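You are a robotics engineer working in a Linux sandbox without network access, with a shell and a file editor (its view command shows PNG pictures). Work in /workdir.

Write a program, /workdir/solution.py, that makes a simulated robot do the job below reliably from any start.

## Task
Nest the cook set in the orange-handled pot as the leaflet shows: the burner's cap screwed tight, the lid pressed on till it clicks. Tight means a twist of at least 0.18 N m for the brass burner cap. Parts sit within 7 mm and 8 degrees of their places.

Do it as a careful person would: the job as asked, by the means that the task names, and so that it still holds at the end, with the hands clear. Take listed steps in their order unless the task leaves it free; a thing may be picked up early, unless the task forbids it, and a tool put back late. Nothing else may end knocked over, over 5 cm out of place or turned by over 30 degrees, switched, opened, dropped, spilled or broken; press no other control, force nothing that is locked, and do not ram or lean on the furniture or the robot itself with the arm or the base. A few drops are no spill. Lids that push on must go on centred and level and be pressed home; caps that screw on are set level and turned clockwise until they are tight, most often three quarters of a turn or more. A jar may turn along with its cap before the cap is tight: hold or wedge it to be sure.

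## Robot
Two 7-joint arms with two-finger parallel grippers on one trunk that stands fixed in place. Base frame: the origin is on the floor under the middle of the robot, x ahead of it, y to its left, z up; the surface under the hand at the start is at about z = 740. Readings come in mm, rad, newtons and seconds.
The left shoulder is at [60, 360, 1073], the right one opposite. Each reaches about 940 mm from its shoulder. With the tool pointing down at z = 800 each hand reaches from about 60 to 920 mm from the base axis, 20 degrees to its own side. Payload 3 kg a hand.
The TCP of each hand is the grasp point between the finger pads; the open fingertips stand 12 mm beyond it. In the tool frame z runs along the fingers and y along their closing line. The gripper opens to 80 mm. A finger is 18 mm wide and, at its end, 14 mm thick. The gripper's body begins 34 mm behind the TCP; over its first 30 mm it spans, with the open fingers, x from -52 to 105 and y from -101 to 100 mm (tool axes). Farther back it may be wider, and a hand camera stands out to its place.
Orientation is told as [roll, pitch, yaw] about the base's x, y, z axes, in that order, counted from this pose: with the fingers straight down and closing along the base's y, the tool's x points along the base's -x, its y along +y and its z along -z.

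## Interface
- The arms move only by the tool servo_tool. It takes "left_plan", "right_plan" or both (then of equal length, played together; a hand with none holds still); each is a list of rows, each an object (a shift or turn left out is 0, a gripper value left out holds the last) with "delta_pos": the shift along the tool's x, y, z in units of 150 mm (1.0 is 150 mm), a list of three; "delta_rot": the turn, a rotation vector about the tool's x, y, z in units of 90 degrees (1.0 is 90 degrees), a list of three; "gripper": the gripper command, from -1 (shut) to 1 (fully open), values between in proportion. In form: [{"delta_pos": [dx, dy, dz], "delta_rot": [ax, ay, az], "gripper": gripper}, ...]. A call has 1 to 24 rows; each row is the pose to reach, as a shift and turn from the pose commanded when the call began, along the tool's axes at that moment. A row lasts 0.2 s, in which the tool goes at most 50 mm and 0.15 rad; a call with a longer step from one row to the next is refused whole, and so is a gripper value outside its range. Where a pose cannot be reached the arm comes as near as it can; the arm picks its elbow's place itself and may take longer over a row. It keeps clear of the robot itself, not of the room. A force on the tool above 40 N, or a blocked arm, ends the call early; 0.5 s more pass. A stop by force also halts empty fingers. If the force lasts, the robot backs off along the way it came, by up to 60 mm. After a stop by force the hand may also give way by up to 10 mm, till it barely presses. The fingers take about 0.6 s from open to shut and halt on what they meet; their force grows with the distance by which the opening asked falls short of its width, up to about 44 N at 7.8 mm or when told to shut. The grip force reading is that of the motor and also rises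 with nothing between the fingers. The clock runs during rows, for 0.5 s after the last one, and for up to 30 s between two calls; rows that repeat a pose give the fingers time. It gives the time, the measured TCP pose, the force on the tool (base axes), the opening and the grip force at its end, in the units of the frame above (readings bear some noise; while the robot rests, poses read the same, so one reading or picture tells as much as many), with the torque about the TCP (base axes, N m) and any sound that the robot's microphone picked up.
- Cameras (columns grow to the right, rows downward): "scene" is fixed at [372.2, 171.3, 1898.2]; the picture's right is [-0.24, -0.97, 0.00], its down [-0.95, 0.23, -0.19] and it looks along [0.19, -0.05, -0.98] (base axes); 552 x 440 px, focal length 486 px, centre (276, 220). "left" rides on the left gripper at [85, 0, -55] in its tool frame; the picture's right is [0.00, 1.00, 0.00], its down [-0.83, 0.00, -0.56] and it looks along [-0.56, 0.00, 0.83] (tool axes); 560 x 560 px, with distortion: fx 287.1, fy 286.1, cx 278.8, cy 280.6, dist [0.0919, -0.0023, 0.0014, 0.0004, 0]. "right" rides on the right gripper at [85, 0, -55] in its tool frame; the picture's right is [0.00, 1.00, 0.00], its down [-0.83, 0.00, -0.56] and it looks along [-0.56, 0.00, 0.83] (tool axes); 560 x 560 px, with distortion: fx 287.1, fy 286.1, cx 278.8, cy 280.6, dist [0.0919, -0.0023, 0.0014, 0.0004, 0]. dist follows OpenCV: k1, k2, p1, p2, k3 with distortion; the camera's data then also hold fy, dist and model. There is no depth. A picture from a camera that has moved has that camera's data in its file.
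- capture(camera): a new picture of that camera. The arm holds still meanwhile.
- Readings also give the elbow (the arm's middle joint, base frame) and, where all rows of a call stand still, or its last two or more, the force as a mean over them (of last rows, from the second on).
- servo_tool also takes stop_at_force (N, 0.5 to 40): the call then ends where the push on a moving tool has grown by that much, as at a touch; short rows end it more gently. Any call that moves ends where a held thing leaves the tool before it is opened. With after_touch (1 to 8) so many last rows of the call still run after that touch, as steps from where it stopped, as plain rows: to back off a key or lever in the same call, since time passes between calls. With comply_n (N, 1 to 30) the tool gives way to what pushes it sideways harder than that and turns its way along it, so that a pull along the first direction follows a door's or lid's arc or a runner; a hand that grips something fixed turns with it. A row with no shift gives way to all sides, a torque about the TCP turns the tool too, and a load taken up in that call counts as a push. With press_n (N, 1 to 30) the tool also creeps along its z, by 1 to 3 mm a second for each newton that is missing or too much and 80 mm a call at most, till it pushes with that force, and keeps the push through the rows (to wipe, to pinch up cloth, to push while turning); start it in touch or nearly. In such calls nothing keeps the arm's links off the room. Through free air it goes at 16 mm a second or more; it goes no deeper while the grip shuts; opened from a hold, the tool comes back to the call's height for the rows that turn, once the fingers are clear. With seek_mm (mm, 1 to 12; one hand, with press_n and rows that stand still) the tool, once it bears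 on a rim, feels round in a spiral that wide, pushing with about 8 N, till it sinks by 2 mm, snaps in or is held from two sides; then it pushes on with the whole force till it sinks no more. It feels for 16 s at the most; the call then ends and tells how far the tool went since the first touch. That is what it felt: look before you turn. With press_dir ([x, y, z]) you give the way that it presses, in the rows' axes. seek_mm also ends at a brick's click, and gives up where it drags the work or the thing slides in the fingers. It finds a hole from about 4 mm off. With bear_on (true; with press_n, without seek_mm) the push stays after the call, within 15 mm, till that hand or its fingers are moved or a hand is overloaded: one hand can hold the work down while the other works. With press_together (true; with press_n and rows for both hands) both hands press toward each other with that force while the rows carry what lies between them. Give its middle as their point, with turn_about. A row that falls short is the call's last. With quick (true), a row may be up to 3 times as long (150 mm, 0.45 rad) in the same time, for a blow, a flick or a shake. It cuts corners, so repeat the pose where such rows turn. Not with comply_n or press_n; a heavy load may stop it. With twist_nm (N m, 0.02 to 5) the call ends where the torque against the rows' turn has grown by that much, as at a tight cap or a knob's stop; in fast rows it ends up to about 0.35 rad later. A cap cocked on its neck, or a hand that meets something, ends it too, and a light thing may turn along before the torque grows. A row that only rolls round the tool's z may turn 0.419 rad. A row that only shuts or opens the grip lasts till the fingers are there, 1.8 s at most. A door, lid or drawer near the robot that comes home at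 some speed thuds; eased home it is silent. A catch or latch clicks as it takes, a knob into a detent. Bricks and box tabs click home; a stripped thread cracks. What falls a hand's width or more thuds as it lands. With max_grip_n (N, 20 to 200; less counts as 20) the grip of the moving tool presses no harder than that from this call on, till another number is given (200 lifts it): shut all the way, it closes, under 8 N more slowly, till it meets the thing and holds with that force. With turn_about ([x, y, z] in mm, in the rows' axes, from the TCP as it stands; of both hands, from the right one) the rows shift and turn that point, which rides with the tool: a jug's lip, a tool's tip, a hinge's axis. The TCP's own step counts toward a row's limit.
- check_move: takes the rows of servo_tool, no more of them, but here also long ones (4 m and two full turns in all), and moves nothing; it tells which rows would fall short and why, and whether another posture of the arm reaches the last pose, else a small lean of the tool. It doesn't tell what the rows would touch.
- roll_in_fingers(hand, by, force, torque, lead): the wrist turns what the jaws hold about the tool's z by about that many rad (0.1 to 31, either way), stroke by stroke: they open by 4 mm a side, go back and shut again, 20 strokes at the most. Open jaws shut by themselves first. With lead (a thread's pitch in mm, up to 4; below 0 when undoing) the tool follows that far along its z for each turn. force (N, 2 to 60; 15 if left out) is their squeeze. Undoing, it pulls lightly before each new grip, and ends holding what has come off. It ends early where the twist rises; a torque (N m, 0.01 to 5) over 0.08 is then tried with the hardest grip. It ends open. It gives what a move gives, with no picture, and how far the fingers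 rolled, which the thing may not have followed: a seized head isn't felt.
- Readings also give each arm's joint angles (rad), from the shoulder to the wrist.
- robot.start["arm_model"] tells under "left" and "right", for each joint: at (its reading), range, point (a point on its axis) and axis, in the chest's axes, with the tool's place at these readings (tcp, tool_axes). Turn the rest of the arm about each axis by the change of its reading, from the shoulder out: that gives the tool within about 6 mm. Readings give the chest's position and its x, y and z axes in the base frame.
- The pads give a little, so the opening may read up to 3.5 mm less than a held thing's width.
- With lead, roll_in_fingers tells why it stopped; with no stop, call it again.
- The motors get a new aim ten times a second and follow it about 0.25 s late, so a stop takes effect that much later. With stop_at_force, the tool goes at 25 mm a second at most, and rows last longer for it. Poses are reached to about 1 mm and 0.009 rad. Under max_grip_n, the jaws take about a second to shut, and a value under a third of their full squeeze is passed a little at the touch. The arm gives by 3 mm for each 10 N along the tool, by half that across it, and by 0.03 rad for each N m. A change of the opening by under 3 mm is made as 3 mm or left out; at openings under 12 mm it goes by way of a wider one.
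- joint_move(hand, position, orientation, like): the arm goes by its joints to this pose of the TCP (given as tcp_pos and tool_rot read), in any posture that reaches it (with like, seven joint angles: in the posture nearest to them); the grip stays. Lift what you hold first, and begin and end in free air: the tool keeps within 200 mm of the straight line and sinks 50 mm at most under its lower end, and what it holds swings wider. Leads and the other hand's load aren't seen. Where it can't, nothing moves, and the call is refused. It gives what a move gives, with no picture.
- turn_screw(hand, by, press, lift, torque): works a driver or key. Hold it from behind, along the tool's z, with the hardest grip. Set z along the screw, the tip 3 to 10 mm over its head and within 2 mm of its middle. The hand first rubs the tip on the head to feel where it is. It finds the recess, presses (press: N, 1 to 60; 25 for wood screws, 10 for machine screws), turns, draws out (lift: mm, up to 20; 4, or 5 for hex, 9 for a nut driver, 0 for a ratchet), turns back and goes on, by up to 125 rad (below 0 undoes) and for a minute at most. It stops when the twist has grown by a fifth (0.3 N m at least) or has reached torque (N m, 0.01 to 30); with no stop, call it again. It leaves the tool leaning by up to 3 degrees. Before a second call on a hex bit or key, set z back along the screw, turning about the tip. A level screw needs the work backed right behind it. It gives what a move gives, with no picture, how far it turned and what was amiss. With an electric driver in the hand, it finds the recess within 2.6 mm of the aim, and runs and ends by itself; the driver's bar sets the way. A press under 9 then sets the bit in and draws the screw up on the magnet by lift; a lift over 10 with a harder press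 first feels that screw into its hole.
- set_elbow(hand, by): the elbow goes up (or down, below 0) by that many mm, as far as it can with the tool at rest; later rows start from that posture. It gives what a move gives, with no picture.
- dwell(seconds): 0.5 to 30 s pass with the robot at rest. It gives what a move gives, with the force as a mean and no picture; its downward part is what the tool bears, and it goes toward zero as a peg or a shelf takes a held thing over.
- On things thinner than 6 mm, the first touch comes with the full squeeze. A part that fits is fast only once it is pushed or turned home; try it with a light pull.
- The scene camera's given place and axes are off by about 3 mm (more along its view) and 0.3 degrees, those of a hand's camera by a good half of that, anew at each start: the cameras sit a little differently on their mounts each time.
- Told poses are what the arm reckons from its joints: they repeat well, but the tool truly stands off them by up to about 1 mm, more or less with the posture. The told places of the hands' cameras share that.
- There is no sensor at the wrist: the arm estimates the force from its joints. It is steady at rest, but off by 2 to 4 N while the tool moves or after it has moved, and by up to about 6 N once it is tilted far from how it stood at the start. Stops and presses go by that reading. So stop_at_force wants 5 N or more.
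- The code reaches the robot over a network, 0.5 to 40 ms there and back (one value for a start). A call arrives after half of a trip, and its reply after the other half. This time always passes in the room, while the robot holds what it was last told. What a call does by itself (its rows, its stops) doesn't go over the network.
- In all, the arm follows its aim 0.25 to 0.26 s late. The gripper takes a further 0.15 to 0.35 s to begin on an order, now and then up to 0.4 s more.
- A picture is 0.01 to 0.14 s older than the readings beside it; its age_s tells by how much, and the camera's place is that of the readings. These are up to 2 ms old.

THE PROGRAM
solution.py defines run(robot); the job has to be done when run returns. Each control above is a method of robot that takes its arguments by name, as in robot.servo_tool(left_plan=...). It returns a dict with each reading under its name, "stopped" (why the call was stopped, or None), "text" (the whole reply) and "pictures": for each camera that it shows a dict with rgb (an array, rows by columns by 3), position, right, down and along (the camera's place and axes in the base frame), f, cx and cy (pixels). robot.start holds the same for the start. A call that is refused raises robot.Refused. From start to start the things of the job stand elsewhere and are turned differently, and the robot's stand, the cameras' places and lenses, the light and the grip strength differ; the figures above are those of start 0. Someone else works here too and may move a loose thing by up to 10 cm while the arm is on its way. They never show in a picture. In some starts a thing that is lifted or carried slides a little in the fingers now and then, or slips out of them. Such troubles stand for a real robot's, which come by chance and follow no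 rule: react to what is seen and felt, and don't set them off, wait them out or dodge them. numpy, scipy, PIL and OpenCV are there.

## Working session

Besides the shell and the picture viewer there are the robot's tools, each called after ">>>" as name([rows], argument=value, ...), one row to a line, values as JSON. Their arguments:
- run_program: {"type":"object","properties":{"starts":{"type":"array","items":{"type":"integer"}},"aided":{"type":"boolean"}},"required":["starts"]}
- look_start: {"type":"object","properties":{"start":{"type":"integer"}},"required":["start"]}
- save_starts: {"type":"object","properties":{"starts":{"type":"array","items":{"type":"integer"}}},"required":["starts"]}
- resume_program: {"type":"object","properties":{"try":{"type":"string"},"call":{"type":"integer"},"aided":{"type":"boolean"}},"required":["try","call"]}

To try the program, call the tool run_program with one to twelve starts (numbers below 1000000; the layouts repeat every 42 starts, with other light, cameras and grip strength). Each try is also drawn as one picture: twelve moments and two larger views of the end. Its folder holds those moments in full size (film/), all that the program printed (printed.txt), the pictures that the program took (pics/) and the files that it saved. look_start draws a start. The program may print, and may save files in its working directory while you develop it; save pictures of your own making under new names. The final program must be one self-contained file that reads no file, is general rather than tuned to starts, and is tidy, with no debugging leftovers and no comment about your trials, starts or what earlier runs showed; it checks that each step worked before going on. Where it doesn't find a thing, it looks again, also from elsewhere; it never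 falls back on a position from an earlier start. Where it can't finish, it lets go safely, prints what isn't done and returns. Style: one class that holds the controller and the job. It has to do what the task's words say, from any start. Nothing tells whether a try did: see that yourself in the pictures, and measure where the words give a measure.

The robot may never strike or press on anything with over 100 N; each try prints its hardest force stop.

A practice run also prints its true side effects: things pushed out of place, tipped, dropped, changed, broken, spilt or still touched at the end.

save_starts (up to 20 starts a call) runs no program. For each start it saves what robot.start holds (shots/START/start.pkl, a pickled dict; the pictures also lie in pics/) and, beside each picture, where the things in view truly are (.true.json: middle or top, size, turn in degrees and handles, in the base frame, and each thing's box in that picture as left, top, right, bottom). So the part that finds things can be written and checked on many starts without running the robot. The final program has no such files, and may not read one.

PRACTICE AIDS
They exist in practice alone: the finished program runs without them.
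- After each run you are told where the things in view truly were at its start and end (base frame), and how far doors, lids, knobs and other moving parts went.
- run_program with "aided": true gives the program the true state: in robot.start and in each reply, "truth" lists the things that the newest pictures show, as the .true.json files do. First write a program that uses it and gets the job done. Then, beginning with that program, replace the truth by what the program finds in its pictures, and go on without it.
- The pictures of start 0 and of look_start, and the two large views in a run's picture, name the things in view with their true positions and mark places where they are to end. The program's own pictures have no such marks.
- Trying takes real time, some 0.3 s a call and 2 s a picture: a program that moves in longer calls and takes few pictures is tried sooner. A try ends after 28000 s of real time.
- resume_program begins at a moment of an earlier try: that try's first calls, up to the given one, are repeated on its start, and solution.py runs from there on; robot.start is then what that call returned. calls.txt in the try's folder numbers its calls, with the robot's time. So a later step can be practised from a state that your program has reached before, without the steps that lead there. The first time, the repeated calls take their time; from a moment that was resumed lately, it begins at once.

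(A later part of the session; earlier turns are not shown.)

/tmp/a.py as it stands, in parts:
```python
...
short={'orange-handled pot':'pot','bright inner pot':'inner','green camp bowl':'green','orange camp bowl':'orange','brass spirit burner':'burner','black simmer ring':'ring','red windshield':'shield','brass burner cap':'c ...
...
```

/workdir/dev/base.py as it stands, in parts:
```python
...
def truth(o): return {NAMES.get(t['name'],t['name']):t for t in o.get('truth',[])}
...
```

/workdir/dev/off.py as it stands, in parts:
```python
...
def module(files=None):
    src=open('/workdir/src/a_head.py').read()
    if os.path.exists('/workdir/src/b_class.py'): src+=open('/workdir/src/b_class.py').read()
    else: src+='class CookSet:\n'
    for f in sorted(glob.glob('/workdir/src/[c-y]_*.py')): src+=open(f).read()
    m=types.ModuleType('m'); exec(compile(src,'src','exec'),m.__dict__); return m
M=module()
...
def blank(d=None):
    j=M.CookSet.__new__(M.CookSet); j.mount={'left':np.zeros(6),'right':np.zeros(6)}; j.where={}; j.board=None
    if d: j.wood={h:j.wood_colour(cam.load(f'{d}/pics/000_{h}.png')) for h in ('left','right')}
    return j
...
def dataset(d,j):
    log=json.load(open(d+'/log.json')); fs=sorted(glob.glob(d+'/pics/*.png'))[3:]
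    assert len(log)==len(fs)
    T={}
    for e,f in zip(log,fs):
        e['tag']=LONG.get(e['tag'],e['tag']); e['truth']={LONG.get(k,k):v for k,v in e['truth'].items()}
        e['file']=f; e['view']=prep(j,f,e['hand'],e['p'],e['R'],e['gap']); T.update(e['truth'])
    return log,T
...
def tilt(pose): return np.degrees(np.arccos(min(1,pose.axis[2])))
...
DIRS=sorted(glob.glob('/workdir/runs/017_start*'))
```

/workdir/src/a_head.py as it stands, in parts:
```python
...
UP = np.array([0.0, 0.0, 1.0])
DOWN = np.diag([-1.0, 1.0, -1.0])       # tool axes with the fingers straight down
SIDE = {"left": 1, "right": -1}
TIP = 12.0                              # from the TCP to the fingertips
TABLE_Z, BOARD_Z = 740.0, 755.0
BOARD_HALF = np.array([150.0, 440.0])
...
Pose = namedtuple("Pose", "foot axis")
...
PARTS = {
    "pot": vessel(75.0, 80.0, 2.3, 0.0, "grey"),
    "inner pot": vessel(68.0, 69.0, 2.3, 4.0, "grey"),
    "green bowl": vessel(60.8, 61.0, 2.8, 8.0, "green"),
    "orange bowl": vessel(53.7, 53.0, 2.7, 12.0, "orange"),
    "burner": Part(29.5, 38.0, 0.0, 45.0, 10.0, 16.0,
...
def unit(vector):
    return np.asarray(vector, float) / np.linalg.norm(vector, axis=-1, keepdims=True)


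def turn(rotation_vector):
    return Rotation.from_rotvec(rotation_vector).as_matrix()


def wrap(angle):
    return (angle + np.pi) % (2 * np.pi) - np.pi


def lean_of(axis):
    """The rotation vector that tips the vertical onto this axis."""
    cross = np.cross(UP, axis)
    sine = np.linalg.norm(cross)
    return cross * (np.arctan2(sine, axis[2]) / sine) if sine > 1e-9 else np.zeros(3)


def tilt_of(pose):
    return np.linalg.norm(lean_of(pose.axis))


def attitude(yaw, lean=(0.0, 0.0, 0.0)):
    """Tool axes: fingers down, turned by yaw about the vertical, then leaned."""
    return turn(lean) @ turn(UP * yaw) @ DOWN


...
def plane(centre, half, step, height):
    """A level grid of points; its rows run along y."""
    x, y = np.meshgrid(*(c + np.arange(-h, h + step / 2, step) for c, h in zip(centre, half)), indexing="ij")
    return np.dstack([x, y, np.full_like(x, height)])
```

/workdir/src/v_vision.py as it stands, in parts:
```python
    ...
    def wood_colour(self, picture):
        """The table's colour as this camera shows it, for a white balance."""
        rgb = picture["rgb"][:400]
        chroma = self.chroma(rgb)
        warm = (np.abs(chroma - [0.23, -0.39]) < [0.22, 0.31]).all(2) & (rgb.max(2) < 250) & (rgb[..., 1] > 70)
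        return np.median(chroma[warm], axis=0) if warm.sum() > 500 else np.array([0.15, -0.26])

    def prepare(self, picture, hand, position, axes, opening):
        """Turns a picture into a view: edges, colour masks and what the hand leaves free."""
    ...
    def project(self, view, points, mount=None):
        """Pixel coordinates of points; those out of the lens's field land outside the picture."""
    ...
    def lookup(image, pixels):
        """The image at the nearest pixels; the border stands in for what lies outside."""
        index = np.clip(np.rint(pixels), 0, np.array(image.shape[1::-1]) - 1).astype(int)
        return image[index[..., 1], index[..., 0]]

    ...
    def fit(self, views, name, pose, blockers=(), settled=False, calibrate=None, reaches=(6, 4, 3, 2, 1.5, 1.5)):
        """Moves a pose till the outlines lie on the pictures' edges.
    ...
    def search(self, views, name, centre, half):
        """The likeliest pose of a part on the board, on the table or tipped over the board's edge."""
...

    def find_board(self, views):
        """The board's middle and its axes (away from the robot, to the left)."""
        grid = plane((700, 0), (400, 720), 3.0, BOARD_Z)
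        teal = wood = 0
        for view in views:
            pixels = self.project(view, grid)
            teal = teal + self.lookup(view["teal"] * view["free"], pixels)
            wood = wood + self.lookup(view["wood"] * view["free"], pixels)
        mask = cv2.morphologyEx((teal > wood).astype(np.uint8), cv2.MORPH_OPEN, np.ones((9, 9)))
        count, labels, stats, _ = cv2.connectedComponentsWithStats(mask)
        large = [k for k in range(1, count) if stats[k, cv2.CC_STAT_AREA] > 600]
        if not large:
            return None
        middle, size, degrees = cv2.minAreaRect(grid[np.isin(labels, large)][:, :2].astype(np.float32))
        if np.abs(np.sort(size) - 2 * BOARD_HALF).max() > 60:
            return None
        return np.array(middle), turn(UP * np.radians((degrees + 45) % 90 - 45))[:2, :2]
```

View /workdir/v/a.png

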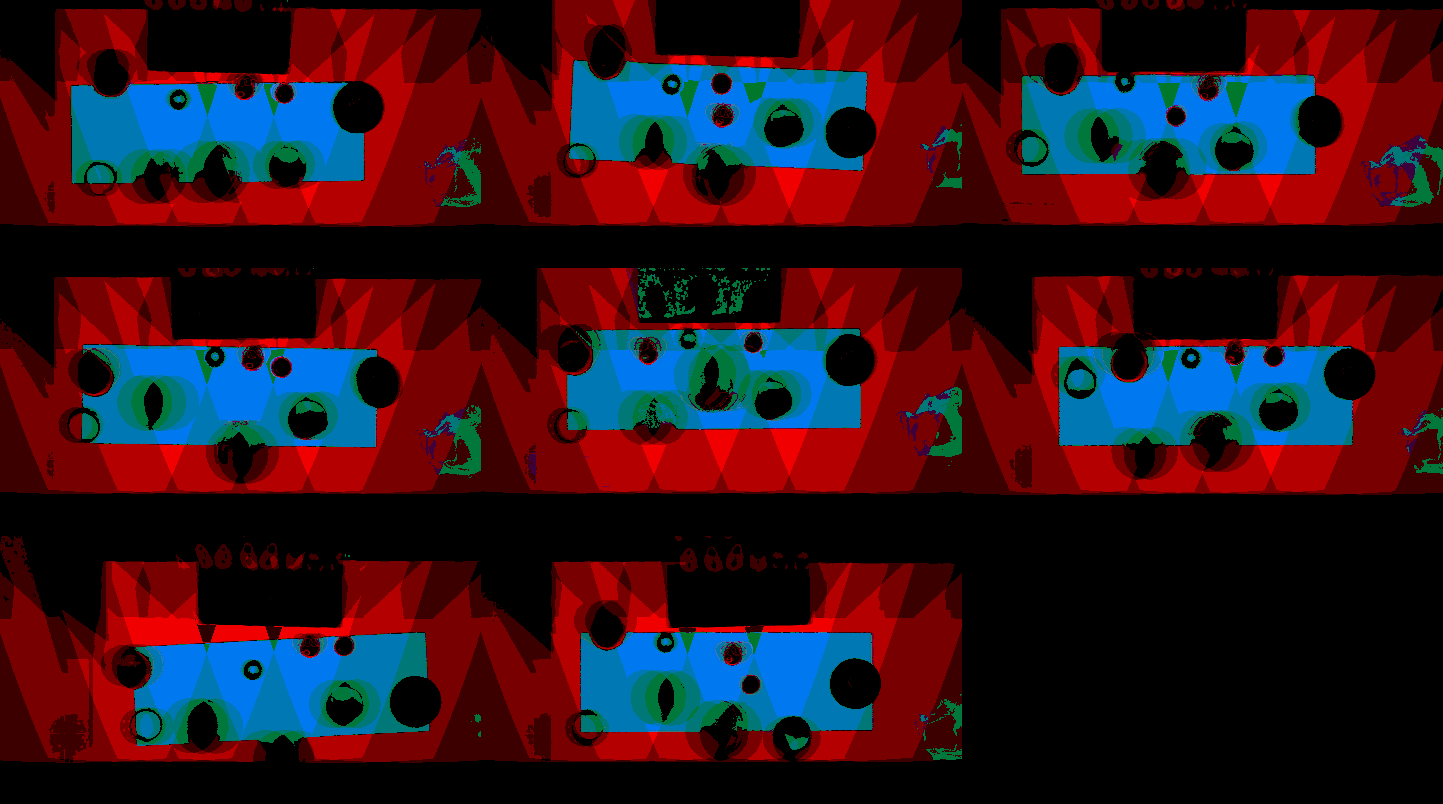

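```bash
cd /workdir; python3 - <<'E'
s=open('src/v_vision.py').read()
i=s.index('    def find_board')
s=s[:i]+'''    def find_board(self, views):
        """The board's middle and its axes (away from the robot, to the left), or None."""
        step = 3.0
        grid = plane((700, 0), (420, 750), step, BOARD_Z)
        votes = 0.0
        for view in views:
            pixels = self.project(view, grid)
            votes = votes + self.lookup((view["teal"] - 1.0 * view["wood"]) * view["free"], pixels)
        votes, best = np.sign(votes).astype(np.float32), (0.4, None)
        for yaw in np.radians(np.arange(-15, 15.1, 0.5)):
            axes = turn(UP * yaw)[:2, :2]
            inside = (np.abs(plane((0, 0), (270, 480), step, 0.0)[..., :2] @ axes) < BOARD_HALF).all(2)
            match = cv2.filter2D(votes, -1, inside / inside.sum(), borderType=cv2.BORDER_CONSTANT)
            if match.max() > best[0]:
                best = match.max(), (grid.reshape(-1, 3)[match.argmax(), :2], axes)
        return best[1]

'''
open('src/v_vision.py','w').write(s)
s=open('src/a_head.py').read()
s=s.replace('''TIP = 12.0                              # from the TCP to the fingertips
''','''SHOULDER = {hand: np.array([60.0, 360.0 * side, 1073.0]) for hand, side in SIDE.items()}
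PARK = {hand: np.array([430.0, 440.0 * side, 1090.0]) for hand, side in SIDE.items()}
TIP = 12.0                              # from the TCP to the fingertips
WIDE = 80.0                             # the fingers' full opening
GIVE_ALONG, GIVE_OUTWARD = 0.3, 0.12    # mm per N that the arm yields as it presses down
THREAD_PITCH = 2.5
SEEN = 0.45                             # the least score at which a part counts as found
''')
open('src/a_head.py','w').write(s)
E
cat > src/b_class.py <<'E'
class CookSet:
    """The robot's controller and the job. A step that goes wrong raises RuntimeError."""

    def __init__(self, robot):
        self.robot = robot
        self.state = dict(robot.start)
        self.opening = {hand: WIDE for hand in SIDE}
        self.wood = {hand: self.wood_colour(robot.start["pictures"][hand]) for hand in SIDE}
        self.mount = {hand: np.zeros(6) for hand in SIDE}   # shift and turn of each camera
        self.board = None
        self.where = {}         # the last seen pose of each part that is not in a hand
        self.nested = ["pot"]
        self.held = None        # (hand, part, the part's pose in the tool's frame)

E
cat > src/c_motion.py <<'E'
    # -------------------------------------------------------------------- motion

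    def tool(self, hand):
        """The measured place and axes of a hand's tool."""
        axes = Rotation.from_euler("xyz", self.state[hand + "_tool_rot"]).as_matrix() @ DOWN
        return np.array(self.state[hand + "_tcp_pos"], float), axes

    def play(self, hand, path, **options):
        """Runs poses as steps from the measured one; gives the reason of a stop, or None."""
        origin, frame = self.tool(hand)
        for first in range(0, len(path), 24):
            poses = path[first:first + 24]
            rows = [{"delta_pos": ((position - origin) @ frame / 150).tolist(),
                     "delta_rot": (Rotation.from_matrix(frame.T @ axes).as_rotvec() / (np.pi / 2)).tolist(),
                     "gripper": 2 * self.opening[hand] / WIDE - 1} for position, axes in poses]
            reply = self.robot.servo_tool(**{hand + "_plan": rows}, **options)
            self.state.update(reply)
            if reply["stopped"]:
                return reply["stopped"]
            origin, frame = poses[-1]
        return None

    @staticmethod
    def mid_yaw(hand, position):
        """The yaw at which the last joint is in the middle of its range."""
        away = position - SHOULDER[hand]
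        return np.arctan2(away[..., 1], away[..., 0]) - SIDE[hand] * np.pi / 4

    def yaw_and_lean(self, hand, position, axes):
        """Splits tool axes, counting the yaw so that it runs on within the last joint's range."""
        lean = lean_of(-axes[:, 2])
        level = turn(-lean) @ axes @ DOWN
        middle = self.mid_yaw(hand, position - 207 * axes[:, 2])
        return middle + wrap(np.arctan2(level[1, 0], level[0, 0]) - middle), lean

    def line(self, hand, position, axes, step, eased):
        """Poses along the straight way from where the tool is to this pose."""
        origin, frame = self.tool(hand)
        yaw, lean = self.yaw_and_lean(hand, origin, frame)
        last_yaw, last_lean = self.yaw_and_lean(hand, position, axes)
        swing = abs(last_yaw - yaw) + np.linalg.norm(last_lean - lean)
        count = int(max(np.linalg.norm(position - origin) / step, swing / 0.14) * (1.35 if eased else 1)) + 1
        shares = np.arange(1, count + 1) / count
        if eased:
            shares = 0.4 * shares + 0.3 * (1 - np.cos(np.pi * shares))
        return [(origin + share * (position - origin),
                 attitude(yaw + share * (last_yaw - yaw), lean + share * (last_lean - lean)))
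                for share in shares] + [(position, axes)]

    def move(self, hand, position, axes, step=35.0):
        """Goes straight to a pose through free air."""
        stopped = self.play(hand, self.line(hand, position, axes, step, True))
        self.check_hold()
        if stopped or np.linalg.norm(self.tool(hand)[0] - position) > 6:
            raise RuntimeError(f"the {hand} hand fell short of its aim ({stopped})")

    def feel(self, hand, position, axes, step=2.0):
        """Goes slowly to a pose; tells whether it touched something on the way."""
        touched = self.play(hand, self.line(hand, position, axes, step, False), stop_at_force=7.0)
        self.check_hold()
        return touched is not None

    def fingers(self, hand, opening):
        self.opening[hand] = opening
        self.play(hand, [self.tool(hand)] * 2)

    def back_off(self, hand, distance):
        position, axes = self.tool(hand)
        self.move(hand, position - distance * axes[:, 2], axes, 15.0)

    def bear_down(self, hand, force):
        """Adds to the push along the tool, offsetting the arm's sideways give as it does."""
        position, axes = self.tool(hand)
        outward = unit((position - SHOULDER[hand]) * [1, 1, 0])
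        shift = force * (GIVE_ALONG * axes[:, 2] - GIVE_OUTWARD * outward)
        count = int(abs(force) / 4) + 1
        self.play(hand, [(position + shift * min(k / count, 1), axes) for k in range(1, count + 3)])

    def safe_height(self):
        """The height of the TCP at which the hand and its load pass over everything."""
        highest = max([BOARD_Z + PARTS["pot"].height + 15] + [
            pose.foot[2] + PARTS[name].height + PARTS[name].radius * np.sin(tilt_of(pose))
            for name, pose in self.where.items()])
        load = self.held[2].foot[2] + PARTS[self.held[1]].radius * np.sin(tilt_of(
            Pose(None, -self.held[2].axis))) if self.held else 0.0
        return highest + 12 + max(load, TIP + 4)

    def rise(self, hand):
        position, axes = self.tool(hand)
        if position[2] < self.safe_height() - 2:
            self.move(hand, np.append(position[:2], self.safe_height()), axes, 20.0)

    def park(self, hand):
        if np.linalg.norm(self.tool(hand)[0] - PARK[hand]) > 10:
            self.rise(hand)
            self.move(hand, PARK[hand], attitude(0.0))

    def travel(self, hand, position, axes):
        """Clears the other hand away and goes over everything to this pose, or to right above it."""
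        self.park("right" if hand == "left" else "left")
        self.rise(hand)
        self.move(hand, np.append(position[:2], max(position[2], self.safe_height())), axes)

    def holds(self, hand, name):
        """Whether the fingers stand as far apart as this part is wide."""
        gap, width = self.state[hand + "_finger_gap"], PARTS[name].width
        return max(0.25 * width, width - 4.5) < gap < width + 4.5

    def check_hold(self):
        if self.held and not self.holds(*self.held[:2]):
            name, self.held = self.held[1], None
            raise RuntimeError(f"the {name} slipped out of the fingers")

E
cat > src/d_plan.py <<'E'
    # ------------------------------------------------------------------ planning

    def on_board(self, points):
        """Points in the board's axes, counted from its middle."""
        middle, axes = self.board
        return (points[..., :2] - middle) @ axes

    def board_margin(self, points):
        """How far inside the board's edges points are; below 0 outside."""
        return (BOARD_HALF - np.abs(self.on_board(points))).min(-1)

    def hazard(self, hand, position, axes, opening, inside=()):
        """How near a pose brings the arm to its limits and the hand to things; from 1 on, too near.

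        inside names the parts that the fingers are meant to reach into or to hold.
        """
        wrist = position - 207 * axes[:, 2] - SHOULDER[hand]
        wrist -= 88 * unit(wrist - (wrist @ axes[:, 2]) * axes[:, 2])
        roll = abs(self.yaw_and_lean(hand, position, axes)[0] - self.mid_yaw(hand, position - 207 * axes[:, 2]))
        fingers = [(x, side * (opening / 2 + y), z) for x in (-10, 10) for side in (1, -1)
                   for y, z in ((0, 12), (14, 12), (14, -3), (27, -29))]
        body = [(side * x, y, z) for side in (1, -1) for x, z in ((20, -34), (32, -85)) for y in range(-102, 103, 17)]
        boxes = [(x, y, z) for x in (-52, 73, 92, 112) for y in (-17, 17) for z in (-48, -88)]
        points = position + np.array(fingers + body + boxes) @ axes.T
        behind, beside = self.on_board(points).T
        leaflet = 0.8 * (BOARD_HALF[0] + 17 - behind) + 0.6 * (points[:, 2] - TABLE_Z)
        gaps = [np.maximum(leaflet, np.abs(beside) - 330).min(), points[len(fingers):, 2].min() - BOARD_Z]
        for name, pose in self.where.items():
            offsets = points[len(fingers) if name in inside else 0:] - pose.foot
            heights = offsets @ pose.axis
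            radii = np.linalg.norm(offsets - heights[:, None] * pose.axis, axis=1)
            gaps.append(np.maximum(radii - PARTS[name].radius - 6 * (name == "pot"),
                                   heights - PARTS[name].height).min())
        clutter = (np.abs(beside) > BOARD_HALF[1] + 70) & (points[:, 2] < TABLE_Z + 130)
        excess = np.array([(np.linalg.norm(wrist) - 685) / 25, (roll - 2.2) / 0.4, (18 - min(gaps)) / 14])
        return (np.maximum(excess, 0) ** 2).sum() + 0.5 * clutter.mean() + 0.02 * roll

    @staticmethod
    def grip_pose(name, pose, yaw, side, slant):
        """The tool's pose on a part: a vessel by its wall on one side, slanted about the closing line."""
        part = PARTS[name]
        axes = attitude(yaw, lean_of(pose.axis))
        contact = pose.foot + pose.axis * (part.height - part.bite / 2 + 7 * abs(np.sin(slant)))
        if part.wall:
            contact = contact + side * (part.radius - part.wall / 2) * axes[:, 1]
        axes = axes @ turn([0.0, slant, 0.0])
        return contact - (TIP - part.bite / 2) * axes[:, 2], axes

    @staticmethod
    def in_tool(pose, position, axes):
        return Pose((pose.foot - position) @ axes, pose.axis @ axes)

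    @staticmethod
    def carry_pose(grip, target, yaw):
        """The tool's pose that brings a held part to the target."""
        axes = attitude(yaw, lean_of(target.axis)) @ turn(-lean_of(-grip.axis))
        return target.foot - axes @ grip.foot, axes

    def peek_pose(self, target, axes):
        """From here the camera sees the target past what the hand holds."""
        return np.append((target.foot - 38 * axes[:, 0])[:2], self.safe_height()), axes

    def plan_carry(self, hand, name, grip, target, inside=()):
        """The least hazard of bringing a held part to the target, and the yaw that has it."""
        now = self.yaw_and_lean(hand, *self.tool(hand))[0]
        options = []
        for yaw in self.mid_yaw(hand, target.foot) + np.linspace(-2.4, 2.4, 17):
            position, axes = self.carry_pose(grip, target, yaw)
            opening = PARTS[name].width + 10
            hazard = max(self.hazard(hand, position, axes, opening, inside),
                         self.hazard(hand, *self.peek_pose(target, axes), opening, inside))
            options.append((hazard + 0.02 * abs(yaw - now), yaw))
        return min(options)

    def plan_grip(self, name, avoid):
        """The best (hand, yaw, side, slant) to take a part with, and whether it can go straight to its place."""
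        part, pose, options = PARTS[name], self.where[name], []
        inside = [other for other, there in self.where.items()
                  if np.linalg.norm((there.foot - pose.foot)[:2]) < PARTS[other].radius - 10]
        for hand in SIDE:
            for side in (1, -1) if part.wall else (1,):
                grip = self.in_tool(pose, *self.grip_pose(name, pose, 0.0, side, 0.0))
                onward = self.plan_carry(hand, name, grip, self.place_of(name), PARTS)[0] if name != "pot" else 0.0
                for yaw in self.mid_yaw(hand, pose.foot) + np.linspace(-2.5, 2.5, 26):
                    for slant in (0.0, 0.15, -0.15, 0.3, -0.3, 0.45, -0.45, 0.6, -0.6):
                        position, axes = self.grip_pose(name, pose, yaw, side, slant)
                        direct = slant == 0 and onward < 1
                        cost = (onward if direct else 1.2 + abs(slant)) + 0.001 * np.linalg.norm(position - SHOULDER[hand])
                        cost += 1.5 * sum(np.linalg.norm(position + 30 * axes[:, 0] - tried) < 25 for tried in avoid)
                        if not options or cost < min(options)[0]:
                            cost += max(self.hazard(hand, position, axes, part.width + 22, inside),
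                                        self.hazard(hand, position - 110 * axes[:, 2], axes, WIDE))
                            options.append((cost, (hand, yaw, side, slant), direct))
        return min(options)[1:]

    def plan_spot(self, origin):
        """A level, free spot near the origin for the held part, in reach of both arms, and the yaw for it."""
        hand, name, grip = self.held
        radius = PARTS[name].radius
        spots = plane((580, 0), (230, 420), 8.0, BOARD_Z).reshape(-1, 3)
        margin = self.board_margin(spots)
        spots[margin < 0, 2] = TABLE_Z
        usable = (margin > min(radius + 5, 35)) | (margin < -radius - 15)
        for other, pose in self.where.items():
            room = 55 if "pot" in (name, other) and min(radius, PARTS[other].radius) < 40 else 28
            usable &= np.linalg.norm((spots - pose.foot)[:, :2], axis=1) > radius + PARTS[other].radius + room
        pot = self.where["pot"].foot if name != "pot" else np.zeros(3)
        reach = [np.linalg.norm((spots - shoulder)[:, :2], axis=1) < 755 for shoulder in SHOULDER.values()
                 if np.linalg.norm((pot - shoulder)[:2]) < 790]
        usable &= np.all(reach, axis=0) if name == "pot" else np.any(reach, axis=0)
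        cost = np.linalg.norm((spots - origin)[:, :2], axis=1) + 60 * (margin < 0)
        while usable.any():
            spot = Pose(spots[usable][cost[usable].argmin()], UP)
            hazard, yaw = self.plan_carry(hand, name, grip, spot)
            if hazard < 0.7:
                return spot, yaw
            usable &= np.linalg.norm(spots - spot.foot, axis=1) > 25
        raise RuntimeError(f"there is no free spot for the {name}")

    def place_of(self, name):
        """Where a part is to be put, by the latest look at the pot and what is in it."""
        pot = self.where["pot"]
        if name in ("cap", "ring"):
            under = self.where["burner" if name == "cap" else "cap"].foot
        elif name == "lid":
            under = pot.foot
        else:
            around = [other for other in self.nested if PARTS[other].wall][-1]
            under = (pot.foot + self.where[around].foot) / 2
        return Pose(under + pot.axis * (PARTS[name].seat - (under - pot.foot) @ pot.axis), pot.axis)

E
cat > src/w_find.py <<'E'
    # ------------------------------------------------------------ finding things

    def look(self, hand):
        picture = self.robot.capture(camera=hand)["pictures"][hand]
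        return self.prepare(picture, hand, *self.tool(hand), self.state[hand + "_finger_gap"])

    def settle(self, views, name, pose):
        """Where a part stands flat on the board or the table, its fit with that known."""
        margin = self.board_margin(pose.foot)
        height = BOARD_Z if margin > -8 else TABLE_Z
        flat = margin > 8 or margin < -PARTS[name].radius - 5
        if abs(pose.foot[2] - height) > 10 or tilt_of(pose) > (0.2 if flat else 0.07):
            return pose
        top = pose.foot + pose.axis * PARTS[name].height
        return self.refine(views, name, [Pose(np.append(top[:2], height), UP)], settled=True)[0]

    def note(self, name, pose):
        """Keeps a part's pose; what is in the pot goes along with it."""
        if name == "pot" and "pot" in self.where:
            before = self.where["pot"]
            spin = turn(lean_of(pose.axis)) @ turn(-lean_of(before.axis))
            for other in self.nested[1:]:
                self.where[other] = Pose(pose.foot + spin @ (self.where[other].foot - before.foot), pose.axis)
        self.where[name] = pose

    def survey(self):
        """Finds the board, the pot and every loose part, from new places while any is missing."""
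        missing = [name for name in PARTS if name not in self.nested[1:]]
        for height, far, wide, yaw in ((1090, 670, 400, 0.0), (1010, 730, 480, 0.4), (1150, 600, 300, -0.4)):
            views = []
            for hand, side in SIDE.items():
                for x, y in ((far - 170, wide), (far, wide), (far, 110), (far - 170, 110)):
                    self.travel(hand, np.array([x, y * side, height]), attitude(yaw * side, (0.0, 0.2, 0.0)))
                    views.append(self.look(hand))
            self.board = self.board or self.find_board(views)
            for name in list(missing) if self.board else []:
                pose, score = self.search(views, name, (660, 0), (360, 660))
                if score > SEEN:
                    self.note(name, self.settle(views, name, pose))
                    missing.remove(name)
            if not missing:
                return
        raise RuntimeError("nowhere to be seen: " + ", ".join(missing))

    def locate(self, views, name):
        """Finds a loose part or the pot anew near its last pose; gives how far it was off."""
        before = self.where[name]
        pose, score = self.refine(views, name, [before], span=10.0)
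        if score < SEEN + 0.15:
            pose, score = max((pose, score), self.search(views, name, before.foot[:2], (170, 170)),
                              key=lambda found: found[1])
        if score < SEEN:
            raise RuntimeError(f"the {name} is not where it was")
        self.note(name, self.settle(views, name, pose))
        return np.linalg.norm(self.where[name].foot - before.foot)

    def look_into_pot(self, hand, yaw=None):
        """Takes a view from above the pot and finds the pot in it."""
        for _ in range(3):
            pot = self.where["pot"]
            if yaw is None:
                yaw = self.yaw_and_lean(hand, *self.tool(hand))[0]
            axes = attitude(yaw)
            self.opening[hand] = WIDE
            self.travel(hand, pot.foot + 170 * UP - 15 * axes[:, 0], axes)
            view = self.look(hand)
            if self.locate([view], "pot") < 20:
                return view
        raise RuntimeError("the pot does not stay put")

    def calibrate(self, hand):
        """Finds how the hand's camera truly sits on its mount, by seeing the pot from all sides."""
        middle = self.mid_yaw(hand, self.where["pot"].foot)
        views = [self.look_into_pot(hand, middle + 1.7 * SIDE[hand])]
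        for yaw, height in ((0.2, 260), (0.0, 150), (-1.6, 170)):
            self.travel(hand, self.where["pot"].foot + height * UP, attitude(middle + yaw * SIDE[hand]))
            views.append(self.look(hand))
        pot = self.fit(views, "pot", self.where["pot"], settled=True, calibrate=hand)
        if min(self.score([view], "pot", pot) for view in views) < SEEN:
            self.mount[hand] = np.zeros(6)
            raise RuntimeError("the views of the pot do not agree")
        self.note("pot", pot)

    def see_load(self, view):
        """Finds how the held part sits in the fingers; gives its pose."""
        hand, name, grip = self.held
        position, axes = view["tool"]
        pose, score = self.refine([view], name, [Pose(position + axes @ grip.foot, axes @ grip.axis)], span=6.0)
        if score < SEEN:
            raise RuntimeError(f"the {name} sits badly in the fingers")
        self.held = hand, name, self.in_tool(pose, position, axes)
        return pose

E
cat > src/x_job.py <<'E'
    # ------------------------------------------------------------------- the job

    def pick(self, name):
        """Takes a part and lifts it; tells whether it can go straight to its place."""
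        part, avoid = PARTS[name], []
        for _ in range(5):
            (hand, *grip), direct = self.plan_grip(name, avoid)
            position, axes = self.grip_pose(name, self.where[name], *grip)
            self.opening[hand] = WIDE
            self.travel(hand, position - 110 * axes[:, 2], axes)
            views = [self.look(hand)]
            if self.locate(views, name) > 20:
                continue
            position, axes = self.grip_pose(name, self.where[name], *grip)
            self.move(hand, position - 60 * axes[:, 2], axes)
            views.append(self.look(hand))
            if self.score(views[1:], name, self.where[name]) < 0.2:
                self.locate(views[1:], name)
                continue
            self.locate(views, name)
            position, axes = self.grip_pose(name, self.where[name], *grip)
            in_pot = name != "pot" and np.linalg.norm((position - self.where["pot"].foot)[:2]) < 30
            self.fingers(hand, min(part.width + (10 if in_pot else 22), WIDE))
            self.move(hand, position - (part.bite + 14) * axes[:, 2], axes, 15.0)
            if not self.feel(hand, position, axes, 3.0):
                self.fingers(hand, 0.0)
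                if self.holds(hand, name):
                    self.held = hand, name, self.in_tool(self.where.pop(name), *self.tool(hand))
                    self.rise(hand)
                    return direct
                self.fingers(hand, min(self.state[hand + "_finger_gap"] + 12, WIDE))
            avoid.append(position + 30 * axes[:, 0])
            self.back_off(hand, 50.0)
        raise RuntimeError(f"the {name} could not be gripped")

    def release(self, pose):
        """Lets go of the held part, which is then about at this pose, and draws the hand back."""
        hand, name, _ = self.held
        self.held, self.where[name] = None, pose
        self.fingers(hand, max(self.state[hand + "_finger_gap"] + 7, 13.0))
        self.back_off(hand, 40.0)

    def set_down(self):
        """Puts the held part on the nearest good spot outside the pot."""
        hand, name, grip = self.held
        self.rise(hand)
        self.see_load(self.look(hand))
        position, axes = self.tool(hand)
        spot, yaw = self.plan_spot(position + axes @ grip.foot)
        position, axes = self.carry_pose(self.held[2], spot, yaw)
        self.travel(hand, position, axes)
        if self.feel(hand, position + 15 * UP, axes, 5.0):
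            raise RuntimeError(f"something is in the way of the {name}")
        self.feel(hand, position - 8 * UP, axes)
        self.release(spot)

    def ready_pot(self):
        """Sees to it that the pot stands flat and firm, in reach of both arms."""
        for _ in range(3):
            self.look_into_pot(min(SIDE, key=lambda hand: np.linalg.norm(self.where["pot"].foot - SHOULDER[hand])))
            pot = self.where["pot"]
            reach = max(np.linalg.norm((pot.foot - shoulder)[:2]) for shoulder in SHOULDER.values())
            if tilt_of(pot) < 0.01 and reach < 785 and not -80 < self.board_margin(pot.foot) < 25:
                return
            self.pick("pot")
            self.set_down()
        raise RuntimeError("the pot does not stand firm")

    def aim(self, name):
        """Carries the held part over its place, checking both in a picture; gives the tool's pose there."""
        hand = self.held[0]
        for _ in range(3):
            target = self.place_of(name)
            yaw = self.plan_carry(hand, name, self.held[2], target, PARTS)[1]
            self.travel(hand, *self.peek_pose(target, self.carry_pose(self.held[2], target, yaw)[1]))
            view = self.look(hand)
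            load = [(name, self.see_load(view))]
            for mark in ["pot"] + {"cap": ["burner"], "ring": ["cap"]}.get(name, []):
                pose, score = self.refine([view], mark, [self.where[mark]], load, settled=True, span=6.0)
                if score < SEEN:
                    raise RuntimeError(f"the {mark} is not where it was")
                self.note(mark, pose)
            return self.carry_pose(self.held[2], self.place_of(name), yaw)

    def lower_vessel(self, hand, name, position, axes):
        """Lowers a vessel till the outer finger is just over the rims round it."""
        pot = self.where["pot"]
        rim = max(PARTS[other].seat + PARTS[other].height for other in self.nested
                  if PARTS[other].wall and PARTS[other].radius < PARTS[name].radius + 24)
        tips = (position + TIP * axes[:, 2] - pot.foot) @ pot.axis - 10 * abs(axes[:, 0] @ pot.axis)
        position = position + pot.axis * max(rim + 1.5 - tips, 0.0)
        self.feel(hand, position, axes, 3.0)
        if (self.tool(hand)[0] - position) @ pot.axis > 5:
            raise RuntimeError(f"the {name} caught on a rim")

    def lower_solid(self, hand, name, position, axes):
        """Lowers a part till it bears on its seat, feeling round for the seat if it stops short."""
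        axis = self.where["pot"].axis
        if not self.feel(hand, position + 16 * axis, axes, 5.0):
            self.feel(hand, position - 7 * axis, axes, 1.5)
        if 2.5 < (self.tool(hand)[0] - position) @ axis < 14:
            self.play(hand, [self.tool(hand)] * 4, press_n=8.0, seek_mm=4.0)
        if (self.tool(hand)[0] - position) @ axis > 2.5:
            raise RuntimeError(f"the {name} did not go down onto its seat")

    def press_lid(self, hand):
        """Presses harder and harder till the lid is heard to snap home."""
        pressed, clicked = 0.0, False
        for force in (18.0, 5.0, 5.0, 4.0):
            self.bear_down(hand, force)
            pressed += force
            clicked = bool(self.state.get("heard"))
            if clicked:
                break
        self.bear_down(hand, -pressed)
        if not clicked:
            raise RuntimeError("the lid did not click")

    def put_in(self, name):
        hand = self.held[0]
        position, axes = self.aim(name)
        self.travel(hand, position, axes)
        if PARTS[name].wall:
            self.lower_vessel(hand, name, position, axes)
        else:
            self.lower_solid(hand, name, position, axes)
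        if name == "lid":
            self.press_lid(hand)
        self.release(self.place_of(name))
        return hand

    def check_seat(self, hand, name):
        """Looks whether a part lies level in the pot; gives its offset from the pot's axis."""
        view = self.look_into_pot(hand)
        pose, score = self.refine([view], name, [self.place_of(name)], settled=True)
        if score < SEEN:
            raise RuntimeError(f"the {name} does not sit in its place")
        self.where[name] = pose
        pot = self.where["pot"]
        return pose.foot - pot.foot - PARTS[name].seat * pot.axis

    def nest(self, name):
        for _ in range(2):
            if self.pick(name):
                break
            self.set_down()
        else:
            raise RuntimeError(f"the {name} cannot be brought into reach")
        hand = self.put_in(name)
        self.check_seat(hand, name)
        self.nested.append(name)

    def twist(self, hand, angle, torque):
        """Turns the cap clockwise, following its thread; gives the angle turned and whether it resisted."""
        position, axes = self.tool(hand)
        yaw = self.yaw_and_lean(hand, position, axes)[0]
        turns = np.linspace(0, angle, int(angle / 0.145) + 2)[1:]
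        resisted = self.play(hand, [(position + axes[:, 2] * THREAD_PITCH * by / (2 * np.pi), axes @ turn(UP * by))
                                    for by in turns], twist_nm=torque)
        return yaw - self.yaw_and_lean(hand, *self.tool(hand))[0], resisted is not None

    def tighten_cap(self):
        """Screws the cap on stroke by stroke, pressing so that the burner cannot turn along.

        It is tight once it has resisted three times running and has sunk along its thread.
        """
        hand = min(SIDE, key=lambda side: np.linalg.norm(self.where["cap"].foot - SHOULDER[side]))
        middle, part = self.mid_yaw(hand, self.where["cap"].foot), PARTS["cap"]
        total = sunk = stops = 0
        for _ in range(7):
            view = self.look_into_pot(hand, middle + 2.5)
            cap, score = self.refine([view], "cap", [self.where["cap"]], settled=True)
            if score < SEEN:
                raise RuntimeError("the cap is not on the burner")
            position, axes = self.grip_pose("cap", cap, middle + 2.5, 1, 0.0)
            self.opening[hand] = part.width + 9
            self.move(hand, position + 22 * cap.axis, axes)
            if self.feel(hand, position, axes, 3.0):
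                raise RuntimeError("the fingers did not get round the cap")
            self.fingers(hand, 0.0)
            left, pressing, top = 5.0, False, None
            while self.holds(hand, "cap") and left > 0.5 and stops < 3:
                if not pressing:
                    self.bear_down(hand, 24.0)
                top = self.tool(hand)[0] if top is None else top
                turned, resisted = self.twist(hand, min(left, 0.8 if stops else 2.5), 0.28)
                left, total, stops, pressing = left - turned, total + turned, (stops + 1) * resisted, not resisted
            drop = 0.0 if top is None else (top - self.tool(hand)[0]) @ cap.axis
            if pressing:
                self.bear_down(hand, -24.0)
            self.fingers(hand, part.width + 6)
            self.back_off(hand, 30.0)
            sunk += drop
            self.where["cap"] = Pose(cap.foot - drop * cap.axis, cap.axis)
            if stops >= 3:
                return
        raise RuntimeError("the cap does not get tight")

    def persist(self, step, *arguments):
        """Does a step, putting things in order and looking round anew after each mishap."""
        for attempt in range(5):
            try:
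                if attempt:
                    self.let_go()
                    self.survey()
                return step(*arguments)
            except (RuntimeError, self.robot.Refused) as error:
                trouble = error
                print("Trouble:", trouble)
        raise RuntimeError(trouble)

    def let_go(self):
        if self.held:
            self.set_down()
        for hand in SIDE:
            self.rise(hand)
            self.opening[hand] = WIDE

    def work(self):
        try:
            self.survey()
            self.persist(self.ready_pot)
            for hand in SIDE:
                self.persist(self.calibrate, hand)
            for name in list(PARTS)[1:]:
                self.persist(self.nest, name)
                if name == "cap":
                    self.persist(self.tighten_cap)
            print("The cook set is nested, the cap tight and the lid home.")
        except (RuntimeError, self.robot.Refused) as trouble:
            print(f"Not done: {', '.join(name for name in PARTS if name not in self.nested)} ({trouble})")
        self.let_go()
        for hand in SIDE:
            self.park(hand)

E
cat > src/z_run.py <<'E'

def run(robot):
    CookSet(robot).work()
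E
cat > dev/trace.py <<'E'


# ---- dev tracing
import json as _json, time as _time, traceback as _tb
np.set_printoptions(precision=1, suppress=True, linewidth=200)
_N={'orange-handled pot':'pot','bright inner pot':'inner pot','green camp bowl':'green bowl','orange camp bowl':'orange bowl','brass spirit burner':'burner','black simmer ring':'ring','red windshield':'windshield','brass burner cap':'cap','cook set lid':'lid'}
class _Robot:
    def __init__(s,r): s.r=r; s.start=r.start; s.Refused=r.Refused; s.n=0; s.truth={}; s.pics=0
    def __getattr__(s,k):
        f=getattr(s.r,k)
        def g(**a):
            s.n+=1; r=f(**a)
            for x in r.get('truth') or []:
                if x['name'] in _N:
                    c=np.array(x['centre'],float)
                    if x['name'].startswith('orange-h'): y=np.radians(x['yaw']); c[:2]+=3.5*np.array([-np.sin(y),np.cos(y)])
                    s.truth[_N[x['name']]]=(c,x['tilt'])
            if k=='servo_tool' and (r['stopped'] or r.get('heard') or 'seek_mm' in a): print('   [%d] stop:'%s.n,(r['stopped'] or '')[:110],'| heard',r.get('heard'), r['text'][:400] if 'seek_mm' in a else '')
            return r
        return g
def _f(p): return '%s t%.1f'%(p.foot,np.degrees(np.arccos(min(1,abs(p.axis[2])))))
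class _Traced(CookSet):
    log=[]
    def say(s,*a): print('[%d %.0fs]'%(s.robot.n,s.state['clock']),*a)
    def err(s,n,p):
        if n not in s.robot.truth: return ''
        c,t=s.robot.truth[n]; return 'err %s T%d'%(p.foot+p.axis*PARTS[n].height/2-c,t)
    def look(s,h):
        v=super().look(h); s.robot.pics+=1
        s.log.append(dict(hand=h,call=s.robot.n,p=v['tool'][0].tolist(),R=v['tool'][1].tolist(),gap=s.state[h+'_finger_gap'],mount=s.mount[h].tolist(),held=s.held and [s.held[1],s.held[2].foot.tolist(),s.held[2].axis.tolist()],where={n:[p.foot.tolist(),p.axis.tolist()] for n,p in s.where.items()},nested=list(s.nested),board=s.board and [s.board[0].tolist(),s.board[1].tolist()],truth={n:[c.tolist(),t] for n,(c,t) in s.robot.truth.items()}))
        return v
    def refine(s,*a,**k):
        r=super().refine(*a,**k); s.last=r[1]; return r
    def survey(s):
        super().survey(); s.say('survey',{n:_f(p) for n,p in s.where.items() if n not in s.nested[1:]})
    def locate(s,v,n):
        r=super().locate(v,n)
        if n!='pot' or r>1.5: s.say(' locate',n,_f(s.where[n]),'off %.1f sc %.2f'%(r,s.last),s.err(n,s.where[n]))
        return r
    def calibrate(s,h):
        super().calibrate(h); s.say('calib',h,s.mount[h][:3],np.degrees(s.mount[h][3:])*10,_f(s.where['pot']),s.err('pot',s.where['pot']))
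    def plan_grip(s,n,a):
        r=super().plan_grip(n,a); s.say('GRIP',n,r[0][0],'yaw %.2f side %d slant %.2f'%r[0][1:],r[1]); return r
    def plan_spot(s,o):
        r=super().plan_spot(o); s.say(' spot',r[0].foot,'from',o); return r
    def see_load(s,v):
        b=s.held[2]; p=super().see_load(v); s.say(' load',s.held[1],'was',_f(b),'now',_f(s.held[2]),'sc %.2f gap %.1f'%(s.last,s.state[s.held[0]+'_finger_gap']),s.err(s.held[1],p)); return p
    def aim(s,n):
        r=super().aim(n); s.say(' aim',_f(s.place_of(n)),'pot',_f(s.where['pot']),'sc %.2f'%s.last,'tcp',r[0]); s.aimed=r[0]; return r
    def release(s,p):
        h=s.held[0]; s.say(' release at',s.tool(h)[0],'F',np.array(s.state[h+'_force']),'gap',s.state[h+'_finger_gap']); super().release(p)
    def check_seat(s,h,n):
        r=super().check_seat(h,n); s.say('SEAT',n,r,'sc %.2f'%s.last,s.err(n,s.where[n])); return r
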